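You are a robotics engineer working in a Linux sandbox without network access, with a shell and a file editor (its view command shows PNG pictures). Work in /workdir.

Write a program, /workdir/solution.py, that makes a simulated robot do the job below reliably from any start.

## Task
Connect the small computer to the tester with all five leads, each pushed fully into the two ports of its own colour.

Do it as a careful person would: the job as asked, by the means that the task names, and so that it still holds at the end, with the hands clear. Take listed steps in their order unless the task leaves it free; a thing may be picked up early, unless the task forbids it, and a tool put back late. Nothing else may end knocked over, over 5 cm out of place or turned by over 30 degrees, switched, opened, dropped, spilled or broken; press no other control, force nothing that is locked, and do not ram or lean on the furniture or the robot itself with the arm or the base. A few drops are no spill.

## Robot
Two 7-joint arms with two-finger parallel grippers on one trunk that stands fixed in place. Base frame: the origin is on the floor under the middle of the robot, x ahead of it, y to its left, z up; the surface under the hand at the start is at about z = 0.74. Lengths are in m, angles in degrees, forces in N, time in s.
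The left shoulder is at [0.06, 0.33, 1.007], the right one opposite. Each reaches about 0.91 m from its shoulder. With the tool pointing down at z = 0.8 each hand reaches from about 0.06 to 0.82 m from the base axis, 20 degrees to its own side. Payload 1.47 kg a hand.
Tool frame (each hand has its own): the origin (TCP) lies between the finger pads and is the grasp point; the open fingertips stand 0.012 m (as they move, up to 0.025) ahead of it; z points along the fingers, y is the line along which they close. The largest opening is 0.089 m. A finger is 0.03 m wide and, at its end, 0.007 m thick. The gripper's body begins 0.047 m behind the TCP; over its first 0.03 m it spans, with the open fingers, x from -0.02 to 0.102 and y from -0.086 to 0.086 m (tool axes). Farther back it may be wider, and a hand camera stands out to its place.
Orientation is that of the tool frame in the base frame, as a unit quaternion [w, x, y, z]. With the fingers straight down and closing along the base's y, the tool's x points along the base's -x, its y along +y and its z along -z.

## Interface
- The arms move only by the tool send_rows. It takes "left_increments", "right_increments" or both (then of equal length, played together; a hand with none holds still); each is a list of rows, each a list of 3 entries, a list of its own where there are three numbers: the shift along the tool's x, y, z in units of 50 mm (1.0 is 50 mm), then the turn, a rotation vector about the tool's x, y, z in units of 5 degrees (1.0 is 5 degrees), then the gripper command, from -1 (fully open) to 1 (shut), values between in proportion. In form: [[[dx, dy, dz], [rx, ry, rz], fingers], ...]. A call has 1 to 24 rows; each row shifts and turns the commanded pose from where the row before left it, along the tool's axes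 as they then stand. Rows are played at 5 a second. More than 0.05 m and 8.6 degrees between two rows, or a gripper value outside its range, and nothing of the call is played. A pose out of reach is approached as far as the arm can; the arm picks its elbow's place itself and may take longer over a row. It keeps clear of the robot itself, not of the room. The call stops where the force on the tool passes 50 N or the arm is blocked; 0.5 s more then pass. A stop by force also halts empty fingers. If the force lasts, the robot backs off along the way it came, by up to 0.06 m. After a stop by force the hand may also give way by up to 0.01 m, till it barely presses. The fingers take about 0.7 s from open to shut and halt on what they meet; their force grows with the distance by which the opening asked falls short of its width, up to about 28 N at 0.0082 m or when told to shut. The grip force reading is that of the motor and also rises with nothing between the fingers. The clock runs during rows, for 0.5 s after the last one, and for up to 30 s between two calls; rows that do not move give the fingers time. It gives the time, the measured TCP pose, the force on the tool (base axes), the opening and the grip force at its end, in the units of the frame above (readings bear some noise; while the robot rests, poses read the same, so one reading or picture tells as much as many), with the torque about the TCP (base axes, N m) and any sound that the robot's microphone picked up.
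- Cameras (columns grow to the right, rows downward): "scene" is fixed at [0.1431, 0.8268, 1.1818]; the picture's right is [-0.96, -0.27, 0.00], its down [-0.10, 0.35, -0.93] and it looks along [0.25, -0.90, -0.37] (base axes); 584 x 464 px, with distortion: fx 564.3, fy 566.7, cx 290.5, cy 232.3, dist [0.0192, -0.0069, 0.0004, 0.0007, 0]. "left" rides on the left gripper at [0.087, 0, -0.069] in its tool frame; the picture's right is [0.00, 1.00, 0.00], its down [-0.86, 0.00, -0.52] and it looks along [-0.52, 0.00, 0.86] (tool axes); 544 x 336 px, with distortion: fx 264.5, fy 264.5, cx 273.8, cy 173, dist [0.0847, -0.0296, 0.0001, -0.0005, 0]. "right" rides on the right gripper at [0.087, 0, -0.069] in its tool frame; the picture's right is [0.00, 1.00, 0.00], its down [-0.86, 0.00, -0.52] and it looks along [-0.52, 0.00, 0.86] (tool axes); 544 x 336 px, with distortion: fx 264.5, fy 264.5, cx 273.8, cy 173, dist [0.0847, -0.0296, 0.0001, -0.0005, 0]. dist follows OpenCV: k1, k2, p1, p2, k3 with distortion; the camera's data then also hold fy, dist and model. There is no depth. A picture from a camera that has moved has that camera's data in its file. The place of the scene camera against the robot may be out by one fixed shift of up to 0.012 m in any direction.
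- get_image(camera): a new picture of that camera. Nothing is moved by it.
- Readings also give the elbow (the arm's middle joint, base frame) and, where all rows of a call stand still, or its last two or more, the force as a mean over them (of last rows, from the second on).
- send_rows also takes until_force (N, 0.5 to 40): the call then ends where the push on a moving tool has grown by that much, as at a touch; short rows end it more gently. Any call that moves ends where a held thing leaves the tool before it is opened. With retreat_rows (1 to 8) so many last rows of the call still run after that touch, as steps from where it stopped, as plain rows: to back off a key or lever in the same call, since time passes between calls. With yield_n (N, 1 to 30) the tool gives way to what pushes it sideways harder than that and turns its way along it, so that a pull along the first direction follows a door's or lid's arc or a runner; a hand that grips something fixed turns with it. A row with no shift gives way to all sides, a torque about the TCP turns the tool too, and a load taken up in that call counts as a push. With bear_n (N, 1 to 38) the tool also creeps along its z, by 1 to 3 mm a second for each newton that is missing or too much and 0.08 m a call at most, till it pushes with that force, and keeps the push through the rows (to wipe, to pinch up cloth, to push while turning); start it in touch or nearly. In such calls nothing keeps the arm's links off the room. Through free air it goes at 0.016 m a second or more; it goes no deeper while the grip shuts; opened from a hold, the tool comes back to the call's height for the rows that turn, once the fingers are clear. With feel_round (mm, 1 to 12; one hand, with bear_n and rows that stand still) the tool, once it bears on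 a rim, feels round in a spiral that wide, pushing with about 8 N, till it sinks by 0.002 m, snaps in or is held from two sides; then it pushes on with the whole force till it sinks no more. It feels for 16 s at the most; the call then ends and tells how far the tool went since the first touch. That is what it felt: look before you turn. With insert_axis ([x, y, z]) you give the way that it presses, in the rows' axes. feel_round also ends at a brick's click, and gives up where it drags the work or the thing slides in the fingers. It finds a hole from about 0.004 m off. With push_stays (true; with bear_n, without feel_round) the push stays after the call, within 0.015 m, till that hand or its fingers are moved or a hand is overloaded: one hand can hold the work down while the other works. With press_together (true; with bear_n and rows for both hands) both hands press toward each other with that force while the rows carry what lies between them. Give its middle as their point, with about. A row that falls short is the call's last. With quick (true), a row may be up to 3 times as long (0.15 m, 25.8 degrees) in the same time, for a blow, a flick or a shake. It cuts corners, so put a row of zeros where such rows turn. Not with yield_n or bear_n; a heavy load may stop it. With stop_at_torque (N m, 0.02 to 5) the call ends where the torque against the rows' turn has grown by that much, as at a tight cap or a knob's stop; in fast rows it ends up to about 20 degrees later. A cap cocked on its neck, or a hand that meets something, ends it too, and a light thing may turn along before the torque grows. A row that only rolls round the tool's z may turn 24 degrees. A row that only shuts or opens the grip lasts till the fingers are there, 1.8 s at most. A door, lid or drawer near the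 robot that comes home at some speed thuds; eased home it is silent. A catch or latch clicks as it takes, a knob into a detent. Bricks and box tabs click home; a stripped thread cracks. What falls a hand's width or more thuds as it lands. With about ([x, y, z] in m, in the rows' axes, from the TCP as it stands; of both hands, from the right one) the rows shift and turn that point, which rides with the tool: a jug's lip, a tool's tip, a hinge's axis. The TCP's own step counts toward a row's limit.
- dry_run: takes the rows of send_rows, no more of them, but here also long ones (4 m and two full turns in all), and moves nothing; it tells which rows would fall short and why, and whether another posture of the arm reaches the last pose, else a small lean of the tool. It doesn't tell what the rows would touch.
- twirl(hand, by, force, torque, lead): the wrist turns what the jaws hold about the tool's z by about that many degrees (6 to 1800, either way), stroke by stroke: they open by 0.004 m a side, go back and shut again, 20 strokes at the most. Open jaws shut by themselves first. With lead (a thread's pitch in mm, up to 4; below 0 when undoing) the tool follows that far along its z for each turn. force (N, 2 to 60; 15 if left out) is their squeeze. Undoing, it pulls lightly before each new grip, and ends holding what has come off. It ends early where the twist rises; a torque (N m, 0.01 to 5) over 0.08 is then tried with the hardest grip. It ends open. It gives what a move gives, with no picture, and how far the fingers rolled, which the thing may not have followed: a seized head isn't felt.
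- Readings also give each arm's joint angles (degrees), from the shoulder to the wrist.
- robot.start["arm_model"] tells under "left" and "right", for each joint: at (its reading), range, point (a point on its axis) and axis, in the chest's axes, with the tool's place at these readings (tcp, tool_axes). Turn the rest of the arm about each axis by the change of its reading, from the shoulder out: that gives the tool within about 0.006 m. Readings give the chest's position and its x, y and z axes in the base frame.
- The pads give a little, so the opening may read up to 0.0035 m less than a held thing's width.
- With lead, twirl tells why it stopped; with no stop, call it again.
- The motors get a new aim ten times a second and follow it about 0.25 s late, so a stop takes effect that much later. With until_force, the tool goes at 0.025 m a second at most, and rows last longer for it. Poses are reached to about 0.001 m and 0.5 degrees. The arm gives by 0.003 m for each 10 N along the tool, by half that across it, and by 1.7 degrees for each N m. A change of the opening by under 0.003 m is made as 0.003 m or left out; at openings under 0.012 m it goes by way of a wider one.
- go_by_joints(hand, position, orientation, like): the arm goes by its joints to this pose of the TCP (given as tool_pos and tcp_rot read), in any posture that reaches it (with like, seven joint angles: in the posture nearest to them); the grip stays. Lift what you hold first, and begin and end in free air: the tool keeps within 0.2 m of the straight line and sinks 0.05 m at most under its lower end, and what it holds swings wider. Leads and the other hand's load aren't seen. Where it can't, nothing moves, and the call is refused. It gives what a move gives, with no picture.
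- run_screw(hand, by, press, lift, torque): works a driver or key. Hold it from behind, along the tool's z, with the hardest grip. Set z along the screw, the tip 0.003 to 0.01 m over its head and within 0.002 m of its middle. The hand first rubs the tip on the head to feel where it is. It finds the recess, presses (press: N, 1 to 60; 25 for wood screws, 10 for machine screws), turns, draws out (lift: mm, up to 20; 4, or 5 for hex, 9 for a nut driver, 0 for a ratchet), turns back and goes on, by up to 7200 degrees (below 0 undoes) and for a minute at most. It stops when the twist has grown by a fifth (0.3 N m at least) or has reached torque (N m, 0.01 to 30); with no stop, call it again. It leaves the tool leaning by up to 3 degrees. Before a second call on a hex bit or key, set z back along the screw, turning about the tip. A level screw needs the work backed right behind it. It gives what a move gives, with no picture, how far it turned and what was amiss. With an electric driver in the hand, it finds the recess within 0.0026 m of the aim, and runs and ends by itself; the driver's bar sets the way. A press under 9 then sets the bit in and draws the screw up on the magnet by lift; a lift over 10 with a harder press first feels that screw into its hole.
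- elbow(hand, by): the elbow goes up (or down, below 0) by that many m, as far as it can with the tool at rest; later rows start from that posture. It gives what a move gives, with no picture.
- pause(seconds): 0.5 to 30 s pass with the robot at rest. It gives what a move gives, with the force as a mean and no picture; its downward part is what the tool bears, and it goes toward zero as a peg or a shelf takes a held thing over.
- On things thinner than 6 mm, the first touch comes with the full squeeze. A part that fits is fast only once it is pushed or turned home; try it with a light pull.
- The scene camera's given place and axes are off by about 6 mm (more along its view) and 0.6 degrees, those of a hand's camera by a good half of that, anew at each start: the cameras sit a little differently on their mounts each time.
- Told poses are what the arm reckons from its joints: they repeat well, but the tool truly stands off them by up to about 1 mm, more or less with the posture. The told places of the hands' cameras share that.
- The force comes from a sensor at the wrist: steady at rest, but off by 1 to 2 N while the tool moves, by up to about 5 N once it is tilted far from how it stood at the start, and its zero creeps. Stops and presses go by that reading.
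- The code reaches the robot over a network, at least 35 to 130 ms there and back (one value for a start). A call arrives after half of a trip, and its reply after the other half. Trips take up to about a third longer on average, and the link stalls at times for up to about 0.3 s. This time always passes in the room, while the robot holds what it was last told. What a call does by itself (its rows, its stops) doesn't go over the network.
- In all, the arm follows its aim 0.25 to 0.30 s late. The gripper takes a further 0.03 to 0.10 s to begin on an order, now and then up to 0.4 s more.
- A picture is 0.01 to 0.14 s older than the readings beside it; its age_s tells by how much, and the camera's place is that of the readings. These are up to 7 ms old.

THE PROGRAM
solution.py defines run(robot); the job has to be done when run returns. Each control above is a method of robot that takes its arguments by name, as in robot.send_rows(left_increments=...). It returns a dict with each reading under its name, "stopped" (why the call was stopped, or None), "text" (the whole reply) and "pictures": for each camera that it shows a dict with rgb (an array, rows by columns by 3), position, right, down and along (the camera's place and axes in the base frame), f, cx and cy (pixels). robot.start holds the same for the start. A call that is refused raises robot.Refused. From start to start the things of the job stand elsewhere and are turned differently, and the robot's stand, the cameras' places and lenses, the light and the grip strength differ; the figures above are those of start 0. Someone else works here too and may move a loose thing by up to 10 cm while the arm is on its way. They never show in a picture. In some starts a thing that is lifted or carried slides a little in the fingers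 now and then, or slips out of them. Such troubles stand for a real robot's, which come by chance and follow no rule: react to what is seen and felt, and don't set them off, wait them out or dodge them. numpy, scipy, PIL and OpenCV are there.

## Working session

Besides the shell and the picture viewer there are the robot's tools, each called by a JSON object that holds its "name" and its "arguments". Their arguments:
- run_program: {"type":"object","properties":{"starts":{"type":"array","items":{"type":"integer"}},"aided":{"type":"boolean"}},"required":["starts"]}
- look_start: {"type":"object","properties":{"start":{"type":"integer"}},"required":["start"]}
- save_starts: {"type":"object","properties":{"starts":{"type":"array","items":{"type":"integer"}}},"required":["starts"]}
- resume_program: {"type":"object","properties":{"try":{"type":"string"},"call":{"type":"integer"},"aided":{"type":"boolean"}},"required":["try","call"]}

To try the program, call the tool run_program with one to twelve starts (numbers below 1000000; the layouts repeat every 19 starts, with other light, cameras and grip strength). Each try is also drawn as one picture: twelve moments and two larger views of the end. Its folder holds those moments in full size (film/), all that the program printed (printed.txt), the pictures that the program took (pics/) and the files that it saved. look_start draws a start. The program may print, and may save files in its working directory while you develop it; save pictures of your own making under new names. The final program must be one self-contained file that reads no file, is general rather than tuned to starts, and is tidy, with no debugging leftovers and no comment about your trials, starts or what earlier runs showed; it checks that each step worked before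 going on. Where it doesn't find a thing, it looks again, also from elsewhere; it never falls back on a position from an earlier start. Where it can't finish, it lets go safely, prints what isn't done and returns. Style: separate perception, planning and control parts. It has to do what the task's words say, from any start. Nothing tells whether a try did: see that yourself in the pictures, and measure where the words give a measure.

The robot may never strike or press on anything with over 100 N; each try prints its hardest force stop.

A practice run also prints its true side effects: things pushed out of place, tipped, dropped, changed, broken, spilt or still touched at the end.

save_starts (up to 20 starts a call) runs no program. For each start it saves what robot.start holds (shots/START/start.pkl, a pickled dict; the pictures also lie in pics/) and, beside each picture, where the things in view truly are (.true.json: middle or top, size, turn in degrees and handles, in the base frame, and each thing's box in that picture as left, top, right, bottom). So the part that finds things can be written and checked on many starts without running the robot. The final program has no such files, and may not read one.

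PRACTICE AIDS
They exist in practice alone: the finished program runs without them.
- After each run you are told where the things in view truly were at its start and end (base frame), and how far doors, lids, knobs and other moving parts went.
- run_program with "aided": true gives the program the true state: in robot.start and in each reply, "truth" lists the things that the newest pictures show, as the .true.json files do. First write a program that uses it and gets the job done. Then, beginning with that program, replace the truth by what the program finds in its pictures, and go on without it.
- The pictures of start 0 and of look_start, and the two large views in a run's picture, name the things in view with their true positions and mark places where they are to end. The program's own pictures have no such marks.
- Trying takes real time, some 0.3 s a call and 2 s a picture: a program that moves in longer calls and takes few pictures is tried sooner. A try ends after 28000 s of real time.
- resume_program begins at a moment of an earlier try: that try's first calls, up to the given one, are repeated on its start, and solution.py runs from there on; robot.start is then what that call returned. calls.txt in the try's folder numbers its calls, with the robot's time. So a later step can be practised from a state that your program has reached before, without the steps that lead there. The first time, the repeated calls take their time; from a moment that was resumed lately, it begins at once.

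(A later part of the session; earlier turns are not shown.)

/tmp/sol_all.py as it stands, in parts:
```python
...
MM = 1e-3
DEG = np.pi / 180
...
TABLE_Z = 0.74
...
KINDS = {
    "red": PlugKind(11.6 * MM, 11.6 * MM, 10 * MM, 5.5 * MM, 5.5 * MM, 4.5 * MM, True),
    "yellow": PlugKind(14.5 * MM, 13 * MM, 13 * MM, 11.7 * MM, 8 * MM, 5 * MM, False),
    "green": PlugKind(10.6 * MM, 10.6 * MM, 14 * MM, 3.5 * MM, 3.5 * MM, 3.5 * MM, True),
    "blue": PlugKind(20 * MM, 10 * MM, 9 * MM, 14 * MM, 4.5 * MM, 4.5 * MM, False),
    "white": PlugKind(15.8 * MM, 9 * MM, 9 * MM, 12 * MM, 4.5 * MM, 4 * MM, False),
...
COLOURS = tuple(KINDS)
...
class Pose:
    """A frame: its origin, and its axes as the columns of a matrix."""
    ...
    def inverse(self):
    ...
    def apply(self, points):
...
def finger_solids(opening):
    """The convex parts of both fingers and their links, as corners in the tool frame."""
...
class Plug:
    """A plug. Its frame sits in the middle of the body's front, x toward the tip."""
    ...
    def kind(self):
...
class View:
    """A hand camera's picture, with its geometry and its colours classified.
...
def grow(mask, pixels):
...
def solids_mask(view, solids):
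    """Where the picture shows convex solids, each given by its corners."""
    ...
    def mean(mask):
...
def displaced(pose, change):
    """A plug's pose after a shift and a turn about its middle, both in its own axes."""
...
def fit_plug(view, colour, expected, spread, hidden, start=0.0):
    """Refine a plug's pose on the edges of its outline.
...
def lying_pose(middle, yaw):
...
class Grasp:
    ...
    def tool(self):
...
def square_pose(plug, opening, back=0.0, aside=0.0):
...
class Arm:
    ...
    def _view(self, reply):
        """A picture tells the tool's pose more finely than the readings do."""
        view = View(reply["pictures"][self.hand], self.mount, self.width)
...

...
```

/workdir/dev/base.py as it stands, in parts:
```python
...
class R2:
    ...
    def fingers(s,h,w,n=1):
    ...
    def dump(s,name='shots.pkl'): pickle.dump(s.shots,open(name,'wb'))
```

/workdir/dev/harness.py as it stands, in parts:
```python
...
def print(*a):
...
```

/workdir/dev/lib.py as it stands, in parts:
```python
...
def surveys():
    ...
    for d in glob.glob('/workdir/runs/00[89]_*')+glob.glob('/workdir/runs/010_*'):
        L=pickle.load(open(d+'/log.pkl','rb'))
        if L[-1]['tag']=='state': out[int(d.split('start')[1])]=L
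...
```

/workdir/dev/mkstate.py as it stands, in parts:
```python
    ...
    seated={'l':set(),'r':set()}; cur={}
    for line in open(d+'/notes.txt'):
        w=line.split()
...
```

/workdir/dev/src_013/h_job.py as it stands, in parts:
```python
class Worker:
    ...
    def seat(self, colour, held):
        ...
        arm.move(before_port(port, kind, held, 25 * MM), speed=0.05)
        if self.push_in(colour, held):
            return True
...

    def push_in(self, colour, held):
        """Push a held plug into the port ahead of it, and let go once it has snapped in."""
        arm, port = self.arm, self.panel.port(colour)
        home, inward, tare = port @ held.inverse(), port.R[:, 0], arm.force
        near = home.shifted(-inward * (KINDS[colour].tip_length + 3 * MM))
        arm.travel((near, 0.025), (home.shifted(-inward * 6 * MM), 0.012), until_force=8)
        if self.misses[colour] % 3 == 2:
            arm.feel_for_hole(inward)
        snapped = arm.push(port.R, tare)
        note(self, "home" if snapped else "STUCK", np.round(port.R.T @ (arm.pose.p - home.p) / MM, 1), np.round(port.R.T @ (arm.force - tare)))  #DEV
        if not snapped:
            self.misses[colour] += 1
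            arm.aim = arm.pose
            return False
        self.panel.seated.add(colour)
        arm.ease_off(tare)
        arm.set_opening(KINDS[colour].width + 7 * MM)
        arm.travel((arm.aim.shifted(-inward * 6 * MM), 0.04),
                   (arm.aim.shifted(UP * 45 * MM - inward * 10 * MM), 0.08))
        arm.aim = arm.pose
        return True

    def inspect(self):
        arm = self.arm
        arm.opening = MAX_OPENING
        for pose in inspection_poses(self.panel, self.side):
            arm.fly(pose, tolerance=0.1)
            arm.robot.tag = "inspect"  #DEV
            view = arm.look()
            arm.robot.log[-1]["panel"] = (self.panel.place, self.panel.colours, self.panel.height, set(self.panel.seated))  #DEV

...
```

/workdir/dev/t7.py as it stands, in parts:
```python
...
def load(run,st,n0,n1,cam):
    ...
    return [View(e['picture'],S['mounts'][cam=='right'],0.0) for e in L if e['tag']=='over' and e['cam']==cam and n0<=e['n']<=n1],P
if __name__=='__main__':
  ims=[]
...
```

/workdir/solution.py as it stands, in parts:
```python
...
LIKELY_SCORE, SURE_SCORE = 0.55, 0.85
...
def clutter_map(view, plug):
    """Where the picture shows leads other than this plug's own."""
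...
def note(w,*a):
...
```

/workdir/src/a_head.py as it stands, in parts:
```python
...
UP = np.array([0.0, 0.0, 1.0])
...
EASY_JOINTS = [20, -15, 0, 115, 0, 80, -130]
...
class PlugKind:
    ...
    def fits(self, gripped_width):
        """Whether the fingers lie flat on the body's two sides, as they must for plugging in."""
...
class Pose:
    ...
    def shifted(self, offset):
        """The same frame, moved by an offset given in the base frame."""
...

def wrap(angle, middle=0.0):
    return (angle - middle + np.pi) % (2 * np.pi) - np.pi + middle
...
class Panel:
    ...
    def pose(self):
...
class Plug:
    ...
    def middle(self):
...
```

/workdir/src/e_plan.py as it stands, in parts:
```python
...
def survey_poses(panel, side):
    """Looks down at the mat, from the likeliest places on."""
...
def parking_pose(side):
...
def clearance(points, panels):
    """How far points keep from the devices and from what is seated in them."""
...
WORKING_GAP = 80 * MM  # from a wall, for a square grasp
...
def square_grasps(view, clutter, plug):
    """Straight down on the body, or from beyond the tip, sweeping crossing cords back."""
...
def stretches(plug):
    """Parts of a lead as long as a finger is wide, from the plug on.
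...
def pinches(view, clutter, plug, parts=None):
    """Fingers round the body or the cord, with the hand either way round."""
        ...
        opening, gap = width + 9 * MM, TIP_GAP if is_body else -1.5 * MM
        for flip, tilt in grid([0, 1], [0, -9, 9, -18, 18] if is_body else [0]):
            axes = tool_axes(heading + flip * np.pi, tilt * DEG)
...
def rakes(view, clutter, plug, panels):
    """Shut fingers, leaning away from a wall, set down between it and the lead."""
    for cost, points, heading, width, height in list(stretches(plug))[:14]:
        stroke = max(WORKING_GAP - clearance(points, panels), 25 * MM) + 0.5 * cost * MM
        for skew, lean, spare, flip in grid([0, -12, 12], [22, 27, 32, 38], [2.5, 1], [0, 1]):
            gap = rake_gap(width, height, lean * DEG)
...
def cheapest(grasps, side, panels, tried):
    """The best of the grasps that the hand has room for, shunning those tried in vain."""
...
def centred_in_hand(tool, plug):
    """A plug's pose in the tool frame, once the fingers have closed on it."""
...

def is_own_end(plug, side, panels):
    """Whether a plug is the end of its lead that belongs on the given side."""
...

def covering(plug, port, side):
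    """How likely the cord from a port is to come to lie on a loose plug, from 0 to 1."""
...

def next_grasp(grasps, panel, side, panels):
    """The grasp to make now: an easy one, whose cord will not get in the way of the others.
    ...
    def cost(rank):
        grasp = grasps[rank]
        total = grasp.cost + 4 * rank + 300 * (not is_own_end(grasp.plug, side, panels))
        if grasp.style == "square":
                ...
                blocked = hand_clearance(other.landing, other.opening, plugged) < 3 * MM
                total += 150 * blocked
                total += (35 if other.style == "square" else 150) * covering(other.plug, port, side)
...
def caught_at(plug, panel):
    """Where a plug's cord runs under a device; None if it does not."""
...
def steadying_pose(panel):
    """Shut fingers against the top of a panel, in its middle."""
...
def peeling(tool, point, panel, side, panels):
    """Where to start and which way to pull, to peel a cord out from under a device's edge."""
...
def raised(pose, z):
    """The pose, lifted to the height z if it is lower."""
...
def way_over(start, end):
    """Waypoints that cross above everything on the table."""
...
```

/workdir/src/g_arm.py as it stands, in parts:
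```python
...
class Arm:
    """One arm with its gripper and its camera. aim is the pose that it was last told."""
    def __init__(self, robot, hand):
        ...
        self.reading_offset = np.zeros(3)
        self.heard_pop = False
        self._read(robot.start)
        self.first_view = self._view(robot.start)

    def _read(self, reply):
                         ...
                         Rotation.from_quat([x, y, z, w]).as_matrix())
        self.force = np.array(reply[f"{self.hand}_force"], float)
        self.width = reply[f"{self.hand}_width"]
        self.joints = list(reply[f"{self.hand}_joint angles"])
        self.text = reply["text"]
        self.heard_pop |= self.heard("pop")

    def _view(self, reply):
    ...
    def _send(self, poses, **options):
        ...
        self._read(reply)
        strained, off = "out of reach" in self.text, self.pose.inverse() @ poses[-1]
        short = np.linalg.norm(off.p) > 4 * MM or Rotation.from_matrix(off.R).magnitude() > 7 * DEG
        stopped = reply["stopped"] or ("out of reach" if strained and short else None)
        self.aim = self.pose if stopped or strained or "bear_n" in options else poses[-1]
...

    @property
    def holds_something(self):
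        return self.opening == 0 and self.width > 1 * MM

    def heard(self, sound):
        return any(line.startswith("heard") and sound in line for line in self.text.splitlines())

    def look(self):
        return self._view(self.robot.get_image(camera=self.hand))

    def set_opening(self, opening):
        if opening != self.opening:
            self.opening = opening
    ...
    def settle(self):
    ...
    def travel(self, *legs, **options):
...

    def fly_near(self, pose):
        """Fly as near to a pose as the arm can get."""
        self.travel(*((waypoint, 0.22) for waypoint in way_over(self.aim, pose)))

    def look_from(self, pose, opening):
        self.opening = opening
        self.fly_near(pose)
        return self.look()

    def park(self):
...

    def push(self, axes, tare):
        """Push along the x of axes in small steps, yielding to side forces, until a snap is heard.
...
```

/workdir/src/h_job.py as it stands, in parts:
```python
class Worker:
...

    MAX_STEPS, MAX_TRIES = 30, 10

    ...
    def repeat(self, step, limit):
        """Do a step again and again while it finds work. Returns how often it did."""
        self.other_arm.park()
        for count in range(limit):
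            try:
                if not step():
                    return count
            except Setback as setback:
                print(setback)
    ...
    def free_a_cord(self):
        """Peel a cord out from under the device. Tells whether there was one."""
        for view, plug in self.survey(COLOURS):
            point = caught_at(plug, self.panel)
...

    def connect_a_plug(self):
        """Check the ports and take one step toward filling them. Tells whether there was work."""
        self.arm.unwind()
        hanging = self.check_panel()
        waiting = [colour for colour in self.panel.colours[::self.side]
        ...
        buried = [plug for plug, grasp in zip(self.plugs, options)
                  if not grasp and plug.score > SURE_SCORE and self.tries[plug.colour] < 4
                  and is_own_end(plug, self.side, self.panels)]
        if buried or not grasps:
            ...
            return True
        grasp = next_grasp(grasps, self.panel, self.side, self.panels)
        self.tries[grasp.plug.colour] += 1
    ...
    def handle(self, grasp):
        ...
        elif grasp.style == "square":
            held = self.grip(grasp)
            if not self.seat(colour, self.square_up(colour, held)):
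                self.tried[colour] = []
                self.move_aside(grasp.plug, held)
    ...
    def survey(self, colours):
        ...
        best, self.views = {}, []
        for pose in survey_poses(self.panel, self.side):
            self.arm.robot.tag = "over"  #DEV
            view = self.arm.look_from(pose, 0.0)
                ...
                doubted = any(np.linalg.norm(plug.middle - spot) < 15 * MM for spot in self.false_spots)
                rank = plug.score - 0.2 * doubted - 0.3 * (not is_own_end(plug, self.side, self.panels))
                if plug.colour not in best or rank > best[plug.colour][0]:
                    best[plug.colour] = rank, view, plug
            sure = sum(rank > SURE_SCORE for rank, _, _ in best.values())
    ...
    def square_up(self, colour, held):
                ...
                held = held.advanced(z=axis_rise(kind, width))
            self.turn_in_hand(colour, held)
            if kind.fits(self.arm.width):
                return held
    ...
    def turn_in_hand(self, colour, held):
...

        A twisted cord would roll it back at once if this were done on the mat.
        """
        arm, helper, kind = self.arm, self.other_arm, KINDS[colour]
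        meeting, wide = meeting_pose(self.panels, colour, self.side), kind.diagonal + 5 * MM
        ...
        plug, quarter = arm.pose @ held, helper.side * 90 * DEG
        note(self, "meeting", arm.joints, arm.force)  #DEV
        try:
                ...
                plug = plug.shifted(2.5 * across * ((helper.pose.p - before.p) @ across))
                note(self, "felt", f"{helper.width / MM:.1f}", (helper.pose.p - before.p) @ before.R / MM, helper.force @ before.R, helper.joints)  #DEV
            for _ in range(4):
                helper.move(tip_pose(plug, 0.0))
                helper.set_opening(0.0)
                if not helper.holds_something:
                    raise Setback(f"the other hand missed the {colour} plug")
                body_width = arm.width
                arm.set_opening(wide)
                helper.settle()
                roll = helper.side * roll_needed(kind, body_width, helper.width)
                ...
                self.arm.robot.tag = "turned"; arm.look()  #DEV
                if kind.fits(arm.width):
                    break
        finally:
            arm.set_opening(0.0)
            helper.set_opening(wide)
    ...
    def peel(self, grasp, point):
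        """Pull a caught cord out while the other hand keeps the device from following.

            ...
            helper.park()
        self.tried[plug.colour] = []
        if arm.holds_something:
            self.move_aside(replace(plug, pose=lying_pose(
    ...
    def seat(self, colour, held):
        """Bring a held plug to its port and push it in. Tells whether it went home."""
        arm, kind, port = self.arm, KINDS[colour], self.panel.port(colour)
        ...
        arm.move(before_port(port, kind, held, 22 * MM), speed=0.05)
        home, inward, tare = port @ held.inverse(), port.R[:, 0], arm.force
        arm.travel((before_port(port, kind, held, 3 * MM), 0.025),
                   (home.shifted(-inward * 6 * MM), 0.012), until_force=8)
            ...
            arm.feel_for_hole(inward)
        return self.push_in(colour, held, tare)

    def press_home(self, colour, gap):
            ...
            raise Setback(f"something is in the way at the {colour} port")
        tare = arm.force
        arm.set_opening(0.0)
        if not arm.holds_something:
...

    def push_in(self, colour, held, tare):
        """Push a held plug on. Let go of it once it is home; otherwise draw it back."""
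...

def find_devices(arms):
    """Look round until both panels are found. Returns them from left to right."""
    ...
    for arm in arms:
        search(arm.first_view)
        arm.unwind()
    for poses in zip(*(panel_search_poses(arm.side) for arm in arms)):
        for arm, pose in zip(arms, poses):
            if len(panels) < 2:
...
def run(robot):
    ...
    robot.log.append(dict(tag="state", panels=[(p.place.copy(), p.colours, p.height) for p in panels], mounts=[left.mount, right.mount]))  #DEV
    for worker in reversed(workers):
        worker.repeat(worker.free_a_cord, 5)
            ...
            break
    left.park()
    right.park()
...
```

```bash
cd /workdir/dev && cat > w2.py <<'E'
from lib import *
import re
from multiprocessing import Pool
def one(d):
    L=pickle.load(open(d+'/log.pkl','rb')); S=[e for e in L if e['tag']=='state'][0]
    notes=[l.split() for l in open(d+'/notes.txt') if re.match(r' *\d+ +\d+ [lr] (home|STUCK|ROLLED|DO)',l)]
    AB=[e for e in L if e['tag'].startswith('AB')]; out=[]
    for a,b in zip(AB,AB[1:]):
        if b['n']-a['n']>4: continue
        colour=b['tag'].split()[1]; kind=KINDS[colour]
        nx=[t for t in notes if int(t[0])>b['n']][:1]; pv=[t for t in notes if int(t[0])<b['n']][-1]
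        if not nx or nx[0][3] not in('home','STUCK'): continue
        nums=[float(x) for x in re.findall(r'-?\d+\.?\d*',' '.join(nx[0][4:]))][:3]
        lying=Plug(colour,lying_pose([0,0,TABLE_Z+kind.height/2],0.0)); held=square_pose(lying,kind.width+8*MM).inverse()@lying.pose
        res=[]
        for e in (a,b):
            v=View(e['picture'],S['mounts'][e['cam']=='right'],e['readings'][e['cam']+'_width'])
            hid=grow(solids_mask(v,[v.tool.apply(c) for c in finger_solids(kind.width+3*MM)]),0)*0
            ch,ag=fit_plug(v,colour,v.tool@held,np.array([3*MM,.3*MM,1.5*MM,.5*DEG,6*DEG,.5*DEG]),hid)
            p=displaced(Pose(np.zeros(3),np.eye(3)),ch); res.append([ch[0]/MM,ch[2]/MM,ch[4]/DEG,p.apply([kind.tip_length,0,0])[2]/MM,ag])
        out.append((colour,d[-9:].replace('_start',':'),b['n'],b['cam'][0],nx[0][3],pv[3]=='ROLLED',nums,res))
    return out
if __name__=='__main__':
    with Pool(6) as p: R=sum(p.map(one,glob.glob('../runs/021_*')+glob.glob('../runs/017_*')),[])
    pickle.dump(R,open('/tmp/w2.pkl','wb'))
    np.set_printoptions(precision=1)
    for c in COLOURS:
        G=np.array([r[7] for r in R if r[0]==c and r[4]=='home' and not r[5]]); Z=np.array([r[6] for r in R if r[0]==c and r[4]=='home' and not r[5]])
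        print(c,len(G),'A',G[:,0].mean(0),G[:,0].std(0),'B',G[:,1].mean(0),G[:,1].std(0),'home',Z.mean(0),Z.std(0),'corr',np.corrcoef(G[:,1,3],Z[:,2])[0,1].round(2),np.corrcoef(G[:,1,0],Z[:,0])[0,1].round(2))
        for r in R:
            if r[0]==c and r[4]!='home': print('   ',r[1:6],r[6],np.array(r[7][0]),np.array(r[7][1]))
E
python w2.py
```

```text
red 45 A [ 0.5 -0.5 -3.3 -1.8  0.7] [1.3 1.1 1.3 0.9 0.1] B [ 1.  -0.8 -1.8 -1.6  0.7] [1.  0.7 1.8 1.  0.1] home [0.3 0.2 0.4] [0.6 0.3 0.5] corr -0.36 -0.18
yellow 34 A [ 2.4 -0.7 -1.  -1.1  0.7] [1.3 1.2 1.6 0.9 0.1] B [ 2.1 -0.6 -2.3 -1.7  0.6] [1.4 1.3 2.5 1.5 0.1] home [-1.1  0.   0.2] [0.6 0.3 0.5] corr -0.17 0.1
    ('1:32', 422, 'r', 'STUCK', False) [-6.7, 0.2, 2.3] [  3.6  -1.1 -11.3  -6.4   0.6] [  4.6  -1.9 -10.1  -6.7   0.6]
    ('1:32', 565, 'r', 'STUCK', True) [-5.8, 0.2, -2.1] [ 4.6  0.4 -1.2 -0.2  0.7] [4.8 0.6 2.2 1.6 0.6]
    ('7:16', 114, 'l', 'STUCK', False) [-5.0, -0.2, 1.4] [ 2.3 -1.6  5.5  1.   0.5] [ 4.5 -1.7  0.4 -1.5  0.6]
    ('7:16', 155, 'l', 'STUCK', False) [-5.9, 0.2, 3.7] [  1.2   0.3 -15.2  -6.7   0.7] [  1.3   0.2 -15.1  -6.8   0.6]
    ('7:13', 382, 'r', 'STUCK', False) [-8.5, -0.4, 0.8] [-0.9 -0.3  2.2  0.7  0.3] [-1.4  1.   7.6  4.5  0.5]
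green 37 A [ 1.6 -1.3 -1.3 -2.   0.7] [0.8 0.6 0.8 0.6 0.1] B [ 1.7 -1.5 -0.5 -1.7  0.7] [0.9 0.6 1.3 0.6 0.1] home [0.3 0.1 0.5] [0.5 0.3 0.4] corr -0.11 -0.13
    ('1:35', 313, 'r', 'STUCK', False) [-5.2, -0.3, -0.4] [ 2.6 -2.1  4.9  0.3  0.8] [ 2.2 -1.9  5.1  0.6  0.6]
    ('1:25', 111, 'l', 'STUCK', False) [-5.2, 0.6, 1.1] [ 1.5 -0.2 -5.1 -2.7  0.6] [ 1.2  0.1 -6.  -2.8  0.7]
    ('1:24', 48, 'l', 'STUCK', False) [-3.0, -0.2, 1.4] [ 3.2 -2.1 -1.4 -2.8  0.8] [ 3.1 -1.9 -1.2 -2.5  0.8]
    ('7:13', 461, 'r', 'STUCK', False) [-3.6, 0.2, 1.0] [ 1.9 -0.9 -1.9 -1.8  0.7] [ 2.1 -1.7  3.  -0.2  0.7]
    ('17:6', 269, 'l', 'STUCK', False) [3.5, -3.8, -0.2] [-3.3 -0.6 11.2  4.9  0.8] [-3.6 -0.3 11.   5.   0.8]
    ('17:6', 539, 'l', 'STUCK', False) [11.4, -2.2, 8.3] [-0.5 -1.9 -4.7 -4.2  0.8] [-0.2 -2.2 -4.6 -4.4  0.7]
    ('17:3', 419, 'l', 'STUCK', False) [-9.6, -0.3, -2.0] [ 2.2  0.2 -9.4 -4.4  0.6] [ 2.2 -0.3 -8.2 -4.3  0.8]
    ('17:3', 458, 'l', 'STUCK', False) [0.5, -1.3, -1.3] [0.  0.4 2.6 1.7 0.4] [ 1.3 -0.1  0.1 -0.   0.4]
blue 44 A [ 4.  -3.1 -0.1 -3.1  0.7] [1.6 0.8 1.5 0.9 0.1] B [ 4.2 -3.4 -0.1 -3.4  0.7] [1.6 0.7 1.9 0.9 0.1] home [-0.1  0.2  0.2] [0.7 0.4 0.4] corr -0.02 -0.48
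    ('1:36', 194, 'l', 'STUCK', False) [-7.1, -0.7, 0.3] [ 1.8 -3.7  2.5 -2.7  0.6] [ 2.9 -4.8  3.3 -3.4  0.6]
    ('1:32', 279, 'r', 'STUCK', True) [-7.9, 0.8, 0.1] [ 1.7 -1.1  5.9  1.2  0.6] [ 1.5 -2.1 -1.4 -2.6  0.6]
white 44 A [-0.3  2.2  0.1  2.2  0.3] [1.6 1.4 6.  2.6 0.1] B [ 0.7  0.9 -2.2  0.   0.5] [2.  2.  2.9 1.4 0.1] home [-0.7  0.   0.3] [0.7 0.3 0.4] corr -0.24 0.07
```

```bash
cd /workdir && cp -r src dev/src_021 && python - <<'E'
import re
def sub(path,a,b,n=1):
    s=open(path).read(); assert s.count(a)>=1,(path,a[:60]); 
    if n==1: assert s.count(a)==1,(path,a[:60],s.count(a))
    open(path,'w').write(s.replace(a,b))
def cut(path,a,b,new):
    s=open(path).read(); i=s.index(a); j=s.index(b,i) if b else len(s); open(path,'w').write(s[:i]+new+s[j:])
G,H,E='src/g_arm.py','src/h_job.py','src/e_plan.py'
# ---- arm
sub(G,'''        self.heard_pop = False
        self._read(robot.start)
''','''        self.heard_pop = self.heard_snap = False
        self._read(robot.start)
        self.tare = self.wrench
''')
sub(G,'''        self.force = np.array(reply[f"{self.hand}_force"], float)
''','''        self.wrench = np.r_[reply[f"{self.hand}_force"], reply[f"{self.hand}_torque"]]
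''')
sub(G,'''        self.heard_pop |= self.heard("pop")
''','''        sounds = "".join(line for line in self.text.splitlines() if line.startswith("heard"))
        self.heard_pop |= "pop" in sounds
        self.heard_snap |= "snap" in sounds
''')
sub(G,'''    def heard(self, sound):
        return any(line.startswith("heard") and sound in line for line in self.text.splitlines())
''','''    @property
    def load(self):
        """The force on the hand, counted from the last call of `zero`."""
        return (self.wrench - self.tare)[:3]

    def moment_about(self, point):
        return (self.wrench - self.tare)[3:] + np.cross(self.pose.p - point, self.load)

    def zero(self):
        """Start to feel and listen afresh."""
        self.tare, self.heard_snap = self.wrench, False
''')
cut(G,'    def fly_near(self, pose):','    def look_from','''    def fly_near(self, pose):
        """Fly as near to a pose as the arm can get, if need be from another posture."""
        for last_try in (False, True):
            self.travel(*((waypoint, 0.22) for waypoint in way_over(self.aim, pose)))
            if last_try or is_near(self.pose, pose, 0.12, 30 * DEG):
                return
            self.unwind()

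''')
sub(G,'''        strained, off = "out of reach" in self.text, self.pose.inverse() @ poses[-1]
        short = np.linalg.norm(off.p) > 4 * MM or Rotation.from_matrix(off.R).magnitude() > 7 * DEG
''','''        strained = "out of reach" in self.text
        short = not is_near(self.pose, poses[-1], 4 * MM, 7 * DEG)
''')
cut(G,'    def push(self, axes, tare):',None,'''    def push(self, port):
        """Push a plug into a port in small steps until a snap is heard.

        The hand yields to side forces and moments, so that the plug does not wedge. It
        gives up at a force that would shove the device away, or if it is led aside.
        """
        start, wanted, hard_steps = self.pose.p, self.pose.R, 0
        for _ in range(30):
            snapped, force = self.heard_snap, port.R.T @ self.load
            hard_steps += -force[0] > 18
            led_aside = np.linalg.norm((port.R.T @ (self.pose.p - start))[1:]) > 4 * MM
            if not snapped and (-force[0] > 22 or hard_steps > 3 or led_aside):
                return
            moment = port.R.T @ self.moment_about(port.p) * [0, 1, 1]
            give = port.R @ (moment - np.clip(moment, -0.04, 0.04)) * 8 * DEG
            wanted = Rotation.from_rotvec(give).as_matrix() @ wanted
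            step = (port.R @ [1.2, 0.15 * force[1], 0.25 * force[2]] * MM
                    + np.cross(give, self.pose.p - port.p))
            if self._send([Pose(self.aim.p + step, wanted @ self.pose.R.T @ self.aim.R)] * 2) or snapped:
                return

    def bear(self, force):
        """Build up a force on what the fingers touch, unless it gives way first."""
        start = self.pose.p
        for _ in range(10):
            missing = force + self.load
            if np.linalg.norm(missing) < 1.5 or np.linalg.norm(self.pose.p - start) > 7 * MM:
                return
            self.travel((self.aim.shifted(np.clip(0.5 * missing, -3, 3) * MM), 0.02))

    def pull(self, way):
        """Pull in steps until nothing holds back any more, or something keeps on doing so."""
        loads = []
        while len(loads) < 14:
            stopped = self.travel((self.aim.shifted(12 * MM * way), 0.025), until_force=15)
            loads.append(np.linalg.norm(self.load))
            if stopped or loads[-1] > 20 or not self.holds_something:
                return
            if len(loads) > 3 and min(loads[-4:]) > 6.5 or len(loads) > 6 and max(loads[-4:]) < 2.5:
                return

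    def holds_fast(self, inward):
        """Try a held plug with a light pull. The hand goes back to it if it does not give."""
        start = self.aim
        self.travel((start.shifted(-5 * MM * inward), 0.01))
        fast = self.load @ inward > 5
        if fast:
            self.travel((start, 0.02))
        return fast

    def feel_for_hole(self, direction):
        self._send([self.aim] * 4, bear_n=10, feel_round=4,
                   insert_axis=(self.aim.R.T @ direction).tolist())

    def ease_off(self):
        """Take the load off the arm, so that it does not spring when the fingers open."""
        self.travel((self.pose, 0.04))
        if np.linalg.norm(self.load) > 3:
            self.travel((self.aim.shifted(self.load * 0.35 * MM), 0.04))

    @property
    def is_wound_up(self):
        return self.joints[6] > 100 or abs(self.joints[0]) > 100 or abs(self.joints[2]) > 90

    def unwind(self):
        """Go to the parking pose by the joints, into an easy posture."""
        parking = parking_pose(self.side)
        self.travel((raised(self.aim, parking.p[2]), 0.22))
        x, y, z, w = Rotation.from_matrix(parking.R).as_quat()
        try:
            self._read(self.robot.go_by_joints(hand=self.hand, position=parking.p.tolist(),
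                                               orientation=[w, x, y, z], like=EASY_JOINTS))
        except self.robot.Refused:
            return
        self.aim = self.pose

''')
sub('src/a_head.py','''def wrap(angle''','''def is_near(pose, other, distance, angle):
    off = pose.inverse() @ other
    return np.linalg.norm(off.p) <= distance and Rotation.from_matrix(off.R).magnitude() <= angle


def wrap(angle''')
# ---- plan
sub(E,'[0, -9, 9, -18, 18] if is_body','np.arange(-36, 37, 9) if is_body')
sub(E,'''    for cost, points, heading, width, height in list(stretches(plug))[:14]:
        stroke = max(WORKING_GAP - clearance(points, panels), 25 * MM) + 0.5 * cost * MM
''','''    parts = list(stretches(plug))
    for cost, points, heading, width, height in parts[:14] + parts[14:50:3]:
        stroke = max(WORKING_GAP - clearance(points, panels), 25 * MM) + min(0.5 * cost, 40) * MM
''')
cut(E,'def is_own_end(','def covering(','''def sidedness(plug, side, panels):
    """How plainly a plug is the end of its lead that belongs on a side; below 0 if it is not."""
    if any(plug.colour in panel.seated for panel in panels):
        return np.inf
    between_devices = np.mean([panel.place[1] for panel in panels])
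    return side * (plug.middle[1] - between_devices + 0.15 * np.sin(plug.pose.heading))


''')
sub(E,'def next_grasp(grasps, panel, side, panels):','def next_grasp(grasps, panel, side):')
sub(E,'total = grasp.cost + 4 * rank + 300 * (not is_own_end(grasp.plug, side, panels))','total = grasp.cost + 4 * rank')
sub(E,'total += 150 * blocked','total += (100 + other.cost) * blocked')
# ---- job
sub(H,'MAX_STEPS, MAX_TRIES = 30, 10','MAX_STEPS, MAX_TRIES = 25, 6')
sub(H,'''        self.other_arm.park()
        for count in range(limit):
            try:
''','''        self.other_arm.park()
        for count in range(limit):
            if self.arm.is_wound_up:
                self.arm.unwind()
            try:
''')
sub(H,'''        self.arm.unwind()
        hanging =''','''        hanging =''')
cut(H,'        for view, plug in self.survey(COLOURS):','    def connect_a_plug','''        for view, plug in self.survey([c for c in COLOURS if c not in self.panel.seated]):
            point = caught_at(plug, self.panel)
            if point is not None:
                clutter = clutter_map(view, plug)
                grasps = [*pinches(view, clutter, plug)]
                grasps += [replace(grasp, cost=grasp.cost + 70)
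                           for grasp in square_grasps(view, clutter, plug)]
                grasp = cheapest(grasps, self.side, self.panels, self.tried[plug.colour])
                if grasp:
                    self.peel(grasp, point)
                    return True
        return False

''')
sub(H,'''                  if not grasp and plug.score > SURE_SCORE and self.tries[plug.colour] < 4
                  and is_own_end(plug, self.side, self.panels)]''','''                  if not grasp and plug.score > SURE_SCORE and self.tries[plug.colour] < 4]''')
sub(H,'next_grasp(grasps, self.panel, self.side, self.panels)','next_grasp(grasps, self.panel, self.side)')
sub(H,'''            held = self.grip(grasp)
            if not self.seat(colour, self.square_up(colour, held)):
''','''            held = self.square_up(colour, self.grip(grasp))
            self.seat(colour, held)
            if self.arm.holds_something:
''')
sub(H,'''                rank = plug.score - 0.2 * doubted - 0.3 * (not is_own_end(plug, self.side, self.panels))
                if plug.colour not in best or rank > best[plug.colour][0]:
''','''                own = sidedness(plug, self.side, self.panels)
                rank = plug.score - 0.2 * doubted - 0.3 * (own < 0)
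                if own > -0.12 and (plug.colour not in best or rank > best[plug.colour][0]):
''')
sub(H,'''        for pose in survey_poses(self.panel, self.side):
''','''        for pose in survey_poses(self.panel, self.side) if colours else []:
''')
sub(H,'''            self.turn_in_hand(colour, held)
''','''            held = self.turn_in_hand(colour, held)
''')
sub(H,'''        A twisted cord would roll it back at once if this were done on the mat.
''','''        A twisted cord would roll it back at once if this were done on the mat.
        Returns the plug's pose in the tool frame.
''')
sub(H,'''note(self, "meeting", arm.joints, arm.force)''','''note(self, "meeting", arm.joints)''')
sub(H,''', helper.force @ before.R, helper.joints)''',''')''')
sub(H,'''                if kind.fits(arm.width):
                    break
        finally:''','''                if kind.fits(arm.width):
                    break
            return centred_in_hand(arm.pose, Plug(colour, plug))
        finally:''')
cut(H,'''        """Pull a caught cord out while''','''        self.tried[plug.colour] = []
        if arm.holds''','''        """Pull a caught cord out, while the other hand takes the device's weight off it."""
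        arm, helper, plug = self.arm, self.other_arm, grasp.plug
        note(self, "PEEL", plug.colour, grasp.style, f"cost {grasp.cost:.0f}", np.round(point[:2] / MM))  #DEV
        self.reach(grasp)
        held, inward, steady = self.grip(grasp), self.panel.pose.R[:, 0], steadying_pose(self.panel)
        start, way = peeling(arm.aim, point, self.panel, self.side, self.panels)
        arm.zero()
        try:
            helper.opening = 0.0
            helper.fly(steady.shifted(-18 * MM * inward))
            helper.zero()
            helper.travel((steady.shifted(12 * MM * inward), 0.025), until_force=5)
            steady = helper.aim
            helper.bear(11 * inward + 7 * UP)
            note(self, "bears", helper.load, (helper.pose.p - steady.p) / MM)  #DEV
            arm.travel((arm.aim.shifted(10 * MM * UP), 0.025), (start, 0.025), until_force=15)
            arm.pull(way)
            self.arm.robot.tag = "tipped"; arm.look(); helper.settle(); note(self, "pulled", arm.load, helper.load, (helper.pose.p - steady.p) / MM)  #DEV
        finally:
            arm.travel((arm.aim.shifted(-5 * MM * way * [1, 1, 0]), 0.025))
            helper.travel((steady.shifted(-3 * MM * inward), 0.01), (steady.shifted(-20 * MM * inward), 0.05))
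            helper.park()
''')
sub(H,'''"""Bring a held plug to its port and push it in. Tells whether it went home."""''','''"""Bring a held plug to its port and push it in."""''')
sub(H,'''        home, inward, tare = port @ held.inverse(), port.R[:, 0], arm.force
''','''        home, inward = port @ held.inverse(), port.R[:, 0]
        arm.zero()
''')
sub(H,'        return self.push_in(colour, held, tare)','        self.push_in(colour, held)')
sub(H,'''        tare = arm.force
        arm.set_opening(0.0)''','''        arm.zero()
        arm.set_opening(0.0)''')
sub(H,'self.push_in(colour, held, tare)','self.push_in(colour, held)')
cut(H,'    def push_in(self, colour, held, tare):','def find_devices','''    def push_in(self, colour, held):
        """Push a held plug on and let go of it. One that misses its port stays in the fingers."""
        arm, kind, port = self.arm, KINDS[colour], self.panel.port(colour)
        inward = port.R[:, 0]
        for attempt in range(3):
            arm.push(port)
            note(self, "home" if arm.heard_snap else "STUCK", np.round(port.R.T @ (arm.pose.p - (port @ held.inverse()).p) / MM, 1), np.round(port.R.T @ arm.load))  #DEV
            arm.ease_off()
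            missing = (port.p - (arm.pose @ held).p) @ inward
            if arm.heard_snap or attempt == 2 or not 2 * MM < missing < kind.tip_length - 3 * MM:
                break
            arm.set_opening(kind.width + 4 * MM)  # lets a wedged plug line up with its port
            arm.set_opening(0.0)
        self.panel.doubted.discard(colour)
        if arm.heard_snap:
            self.panel.seated.add(colour)
        else:
            self.misses[colour] += 1
            if not arm.holds_fast(inward):
                back = arm.aim.shifted(-(kind.tip_length + 25 * MM) * inward)
                if not arm.travel((back, 0.025), until_force=8):
                    return
                arm.ease_off()
            note(self, "HANGS")  #DEV
            self.panel.doubted.add(colour)
        arm.set_opening(kind.width + 7 * MM)
        arm.travel((arm.aim.shifted(-6 * MM * inward), 0.04))


''')
sub(H,'''        search(arm.first_view)
        arm.unwind()
''','''        search(arm.first_view)
        if arm.is_wound_up:
            arm.unwind()
''')
cut(H,'''    for worker in reversed(workers):''','''    left.park()''','''    for _ in range(4):
        for worker in reversed(workers):
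            worker.tries.clear()
            if len(worker.panel.seated) < len(COLOURS):
                worker.repeat(worker.free_a_cord, 4)
        if not sum(worker.repeat(worker.connect_a_plug, Worker.MAX_STEPS) for worker in workers):
            break
''')
sub(H,'survey_poses(self.panel, self.side) if colours else []:','survey_poses(self.panel, self.side):')
E
cat > dev/x6.py <<'E'

def run(robot):
    left, right = Arm(robot, "left"), Arm(robot, "right")
    panels = find_devices([left, right])
    workers = [Worker(left, right, panels[0], panels), Worker(right, left, panels[1], panels)]
    for worker in workers:
        worker.repeat(worker.calibrate, 3)
    robot.log.append(dict(tag="state", panels=[(p.place.copy(), p.colours, p.height) for p in panels], mounts=[left.mount, right.mount]))
    for worker in reversed(workers):
        worker.repeat(worker.free_a_cord, 4)
    for worker in workers:
        worker.repeat(worker.check_panel, 1)
    print("end")
E
grep -n "force\b" src/h_job.py | grep -v until_force; dev/build.sh dev/x6.py; python -m pyflakes solution.py 2>&1 | head
```

```text
207:            self.drag(arm.aim.shifted(grasp.slide), force=8)
209:    def drag(self, *waypoints, force=5):
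281:        self.drag(meeting, force=8)
python3.13: No module named pyflakes
```

{"name": "run_program", "arguments": {"starts": [0,19,1,6,13,17]}}

```text
start 0: the program ran to its end; ended at 133 s after 74 calls; force stops 0; side effects: none; picture: runs/022_start0/film.png
truly, at the start (base frame, m): white keyboard lead middle [0.323, -0.102, 0.742]; white keyboard plug middle [0.306, 0.157, 0.745], turned 4.0 degrees; white keyboard plug middle [0.341, -0.361, 0.745], turned -176.0 degrees; blue video lead middle [0.371, 0.077, 0.742]; blue video plug middle [0.369, 0.325, 0.745], turned 1.0 degrees; blue video plug middle [0.374, -0.17, 0.745], turned -180.0 degrees; red power lead middle [0.44, -0.112, 0.742]; red power plug middle [0.405, 0.141, 0.746], turned 1.0 degrees; red power plug middle [0.478, -0.367, 0.746], turned -173.0 degrees; yellow network lead middle [0.419, 0.082, 0.744]; yellow network plug middle [0.406, 0.331, 0.747], turned 4.0 degrees; yellow network plug middle [0.439, -0.163, 0.747], turned -166.0 degrees; green sound lead middle [0.544, -0.089, 0.742]; green sound plug middle [0.49, 0.167, 0.745], turned 12.0 degrees; green sound plug middle [0.6, -0.345, 0.745], turned -168.0 degrees; tester middle [0.618, -0.155, 0.8], turned -96.0 degrees
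truly, at the end (base frame, m): white keyboard lead middle [0.323, -0.102, 0.742]; white keyboard plug middle [0.306, 0.157, 0.745], turned 4.0 degrees; white keyboard plug middle [0.341, -0.361, 0.745], turned -176.0 degrees; blue video lead middle [0.371, 0.077, 0.742]; blue video plug middle [0.369, 0.325, 0.745], turned 1.0 degrees; blue video plug middle [0.374, -0.17, 0.745], turned -180.0 degrees; red power lead middle [0.44, -0.112, 0.742]; red power plug middle [0.405, 0.141, 0.746], turned 1.0 degrees; red power plug middle [0.478, -0.367, 0.746], turned -173.0 degrees; yellow network lead middle [0.419, 0.082, 0.744]; yellow network plug middle [0.406, 0.331, 0.747], turned 4.0 degrees; yellow network plug middle [0.439, -0.163, 0.747], turned -166.0 degrees; green sound lead middle [0.506, -0.203, 0.745]; green sound plug middle [0.524, 0.018, 0.745], turned 12.0 degrees; green sound plug middle [0.417, -0.316, 0.75], turned 165.0 degrees; tester middle [0.618, -0.155, 0.8], turned -96.0 degrees
0 setbacks;   74  133 ! end

start 19: the program ran to its end; ended at 128 s after 71 calls; force stops 0; side effects: none; picture: runs/022_start19/film.png
truly, at the start (base frame, m): white keyboard lead middle [0.323, -0.102, 0.742]; white keyboard plug middle [0.306, 0.157, 0.745], turned 4.0 degrees; white keyboard plug middle [0.341, -0.361, 0.745], turned -176.0 degrees; blue video lead middle [0.371, 0.077, 0.742]; blue video plug middle [0.369, 0.325, 0.745], turned 1.0 degrees; blue video plug middle [0.374, -0.17, 0.745], turned -180.0 degrees; red power lead middle [0.44, -0.112, 0.742]; red power plug middle [0.405, 0.141, 0.746], turned 1.0 degrees; red power plug middle [0.478, -0.367, 0.746], turned -173.0 degrees; yellow network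 lead middle [0.419, 0.082, 0.744]; yellow network plug middle [0.406, 0.331, 0.747], turned 4.0 degrees; yellow network plug middle [0.439, -0.163, 0.747], turned -166.0 degrees; green sound lead middle [0.544, -0.089, 0.742]; green sound plug middle [0.49, 0.167, 0.745], turned 12.0 degrees; green sound plug middle [0.6, -0.345, 0.745], turned -168.0 degrees; tester middle [0.618, -0.155, 0.8], turned -96.0 degrees
truly, at the end (base frame, m): white keyboard lead middle [0.323, -0.102, 0.742]; white keyboard plug middle [0.341, -0.361, 0.745], turned -176.0 degrees; blue video lead middle [0.371, 0.077, 0.742]; blue video plug middle [0.374, -0.17, 0.745], turned -180.0 degrees; red power lead middle [0.44, -0.112, 0.742]; red power plug middle [0.405, 0.141, 0.746], turned 1.0 degrees; red power plug middle [0.478, -0.367, 0.746], turned -173.0 degrees; yellow network lead middle [0.419, 0.082, 0.744]; yellow network plug middle [0.406, 0.331, 0.747], turned 4.0 degrees; yellow network plug middle [0.439, -0.163, 0.747], turned -166.0 degrees; green sound lead middle [0.503, -0.201, 0.744]; green sound plug middle [0.519, 0.022, 0.745], turned 12.0 degrees; green sound plug middle [0.396, -0.317, 0.747], turned -165.0 degrees; tester middle [0.618, -0.155, 0.8], turned -96.0 degrees; scrap tray middle [0.55, 0.532, 0.754], turned -90.0 degrees; small computer middle [0.635, 0.128, 0.779], turned -93.0 degrees
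0 setbacks;   71  128 ! end

start 1: the program ran to its end; ended at 135 s after 76 calls; force stops 0; side effects: none; picture: runs/022_start1/film.png
truly, at the start (base frame, m): white keyboard lead middle [0.233, -0.022, 0.742]; white keyboard plug middle [0.228, 0.237, 0.745], turned 1.0 degrees; white keyboard plug middle [0.239, -0.281, 0.745], turned -179.0 degrees; blue video lead middle [0.37, -0.106, 0.743]; blue video plug middle [0.238, 0.091, 0.747], turned 62.0 degrees; blue video plug middle [0.441, -0.342, 0.745], turned -165.0 degrees; red power lead middle [0.323, -0.062, 0.743]; red power plug middle [0.306, 0.196, 0.746], turned -1.0 degrees; red power plug middle [0.343, -0.32, 0.746], turned -179.0 degrees; yellow network lead middle [0.322, 0.04, 0.744]; yellow network plug middle [0.33, 0.289, 0.747], turned -1.0 degrees; yellow network plug middle [0.325, -0.209, 0.747], turned 179.0 degrees; green sound lead middle [0.432, -0.124, 0.742]; green sound plug middle [0.375, 0.132, 0.745], turned 13.0 degrees; green sound plug middle [0.491, -0.379, 0.747], turned -168.0 degrees; tester middle [0.574, -0.21, 0.8], turned -93.0 degrees
truly, at the end (base frame, m): white keyboard lead middle [0.233, -0.022, 0.742]; white keyboard plug middle [0.228, 0.237, 0.745], turned 1.0 degrees; white keyboard plug middle [0.239, -0.281, 0.745], turned -179.0 degrees; blue video lead middle [0.37, -0.106, 0.743]; blue video plug middle [0.238, 0.091, 0.747], turned 62.0 degrees; blue video plug middle [0.441, -0.342, 0.745], turned -165.0 degrees; red power lead middle [0.323, -0.062, 0.743]; red power plug middle [0.306, 0.196, 0.746], turned -1.0 degrees; red power plug middle [0.343, -0.32, 0.746], turned -179.0 degrees; yellow network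 lead middle [0.322, 0.04, 0.744]; yellow network plug middle [0.33, 0.289, 0.747], turned -1.0 degrees; yellow network plug middle [0.325, -0.209, 0.747], turned 179.0 degrees; green sound lead middle [0.377, -0.114, 0.744]; green sound plug middle [0.375, 0.132, 0.745], turned 12.0 degrees; green sound plug middle [0.394, -0.348, 0.745], turned -154.0 degrees; tester middle [0.575, -0.211, 0.8], turned -93.0 degrees
0 setbacks;   76  135 ! end

start 6: the program ran to its end; ended at 165 s after 97 calls; force stops 0; side effects: none; picture: runs/022_start6/film.png
truly, at the start (base frame, m): white keyboard lead middle [0.282, -0.002, 0.742]; white keyboard plug middle [0.291, 0.257, 0.745], turned -2.0 degrees; white keyboard plug middle [0.275, -0.261, 0.745], turned 178.0 degrees; blue video lead middle [0.238, -0.07, 0.742]; blue video plug middle [0.229, 0.176, 0.745], turned -3.0 degrees; blue video plug middle [0.241, -0.316, 0.745], turned 173.0 degrees; red power lead middle [0.398, -0.135, 0.743]; red power plug middle [0.356, 0.119, 0.746], turned 9.0 degrees; red power plug middle [0.43, -0.392, 0.746], turned -173.0 degrees; yellow network lead middle [0.411, -0.059, 0.743]; yellow network plug middle [0.406, 0.185, 0.747], turned 0.0 degrees; yellow network plug middle [0.393, -0.301, 0.747], turned -177.0 degrees; green sound lead middle [0.484, 0.024, 0.742]; green sound plug middle [0.508, 0.285, 0.745], turned -5.0 degrees; green sound plug middle [0.461, -0.237, 0.745], turned 175.0 degrees; tester middle [0.579, -0.217, 0.8], turned -89.0 degrees
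truly, at the end (base frame, m): white keyboard lead middle [0.282, -0.002, 0.742]; white keyboard plug middle [0.291, 0.257, 0.745], turned -2.0 degrees; white keyboard plug middle [0.275, -0.261, 0.745], turned 178.0 degrees; blue video lead middle [0.238, -0.07, 0.742]; blue video plug middle [0.229, 0.176, 0.745], turned -3.0 degrees; blue video plug middle [0.241, -0.316, 0.745], turned 173.0 degrees; red power lead middle [0.398, -0.135, 0.743]; red power plug middle [0.356, 0.119, 0.746], turned 8.0 degrees; red power plug middle [0.43, -0.392, 0.746], turned -173.0 degrees; yellow network lead middle [0.411, -0.059, 0.743]; yellow network plug middle [0.406, 0.185, 0.747], turned 0.0 degrees; yellow network plug middle [0.393, -0.301, 0.747], turned -177.0 degrees; green sound lead middle [0.424, -0.023, 0.745]; green sound plug middle [0.31, 0.097, 0.746], turned -21.0 degrees; green sound plug middle [0.459, -0.233, 0.745], turned -180.0 degrees; tester middle [0.579, -0.217, 0.8], turned -89.0 degrees
0 setbacks;   97  165 ! end

start 13: the program ran to its end; ended at 132 s after 74 calls; force stops 0; side effects: none; picture: runs/022_start13/film.png
truly, at the start (base frame, m): white keyboard lead middle [0.304, 0.095, 0.742]; white keyboard plug middle [0.285, 0.354, 0.745], turned 4.0 degrees; white keyboard plug middle [0.324, -0.164, 0.745], turned -176.0 degrees; blue video lead middle [0.396, 0.066, 0.743]; blue video plug middle [0.409, 0.313, 0.745], turned -4.0 degrees; blue video plug middle [0.397, -0.182, 0.747], turned -177.0 degrees; red power lead middle [0.381, -0.022, 0.743]; red power plug middle [0.383, 0.231, 0.746], turned -13.0 degrees; red power plug middle [0.387, -0.278, 0.746], turned -180.0 degrees; yellow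 network lead middle [0.506, -0.115, 0.743]; yellow network plug middle [0.475, 0.133, 0.747], turned 5.0 degrees; yellow network plug middle [0.551, -0.36, 0.747], turned -168.0 degrees; green sound lead middle [0.447, -0.031, 0.742]; green sound plug middle [0.457, 0.231, 0.745], turned -2.0 degrees; green sound plug middle [0.439, -0.293, 0.745], turned 178.0 degrees; small computer middle [0.637, 0.123, 0.779], turned -90.0 degrees
truly, at the end (base frame, m): white keyboard lead middle [0.304, 0.095, 0.742]; white keyboard plug middle [0.285, 0.354, 0.745], turned 4.0 degrees; white keyboard plug middle [0.324, -0.164, 0.745], turned -176.0 degrees; blue video lead middle [0.396, 0.066, 0.743]; blue video plug middle [0.409, 0.313, 0.745], turned -4.0 degrees; blue video plug middle [0.397, -0.182, 0.747], turned -177.0 degrees; red power lead middle [0.381, -0.022, 0.743]; red power plug middle [0.383, 0.231, 0.746], turned -13.0 degrees; red power plug middle [0.387, -0.278, 0.746], turned -180.0 degrees; yellow network lead middle [0.435, -0.118, 0.746]; yellow network plug middle [0.476, 0.126, 0.747], turned 0.0 degrees; yellow network plug middle [0.395, -0.35, 0.75], turned -168.0 degrees; green sound lead middle [0.447, -0.031, 0.742]; green sound plug middle [0.457, 0.231, 0.745], turned -2.0 degrees; green sound plug middle [0.439, -0.293, 0.745], turned 178.0 degrees; tester middle [0.617, -0.165, 0.8], turned -94.0 degrees
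0 setbacks;   74  132 ! end

start 17: the program ran to its end; ended at 125 s after 71 calls; force stops 0; side effects: none; picture: runs/022_start17/film.png
truly, at the start (base frame, m): white keyboard lead middle [0.395, 0.004, 0.742]; white keyboard plug middle [0.43, -0.253, 0.745], turned -172.0 degrees; blue video lead middle [0.4, -0.185, 0.743]; blue video plug middle [0.408, 0.061, 0.746], turned -2.0 degrees; blue video plug middle [0.388, -0.431, 0.745], turned 177.0 degrees; red power lead middle [0.45, -0.142, 0.742]; red power plug middle [0.446, 0.117, 0.746], turned 1.0 degrees; red power plug middle [0.455, -0.402, 0.746], turned -179.0 degrees; yellow network lead middle [0.549, -0.037, 0.743]; yellow network plug middle [0.596, 0.209, 0.747], turned -5.0 degrees; yellow network plug middle [0.495, -0.28, 0.747], turned 169.0 degrees; green sound lead middle [0.559, -0.059, 0.743]; green sound plug middle [0.564, 0.202, 0.745], turned 2.0 degrees; green sound plug middle [0.55, -0.32, 0.745], turned 178.0 degrees; tester middle [0.669, -0.271, 0.8], turned -93.0 degrees; small computer middle [0.678, 0.003, 0.779], turned -88.0 degrees
truly, at the end (base frame, m): white keyboard lead middle [0.395, 0.004, 0.742]; white keyboard plug middle [0.43, -0.253, 0.745], turned -172.0 degrees; blue video lead middle [0.4, -0.185, 0.743]; blue video plug middle [0.408, 0.061, 0.746], turned -2.0 degrees; blue video plug middle [0.388, -0.431, 0.745], turned 177.0 degrees; red power lead middle [0.45, -0.142, 0.742]; red power plug middle [0.446, 0.117, 0.746], turned 1.0 degrees; red power plug middle [0.455, -0.402, 0.746], turned -179.0 degrees; yellow network lead middle [0.51, -0.047, 0.743]; yellow network plug middle [0.482, 0.19, 0.747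], turned -5.0 degrees; yellow network plug middle [0.494, -0.285, 0.747], turned 173.0 degrees; green sound lead middle [0.546, -0.059, 0.743]; green sound plug middle [0.564, 0.203, 0.745], turned 0.0 degrees; green sound plug middle [0.55, -0.321, 0.745], turned 178.0 degrees; tester middle [0.669, -0.271, 0.8], turned -93.0 degrees; new board middle [0.475, 0.435, 0.759], turned -90.0 degrees
0 setbacks;   71  125 ! end
```

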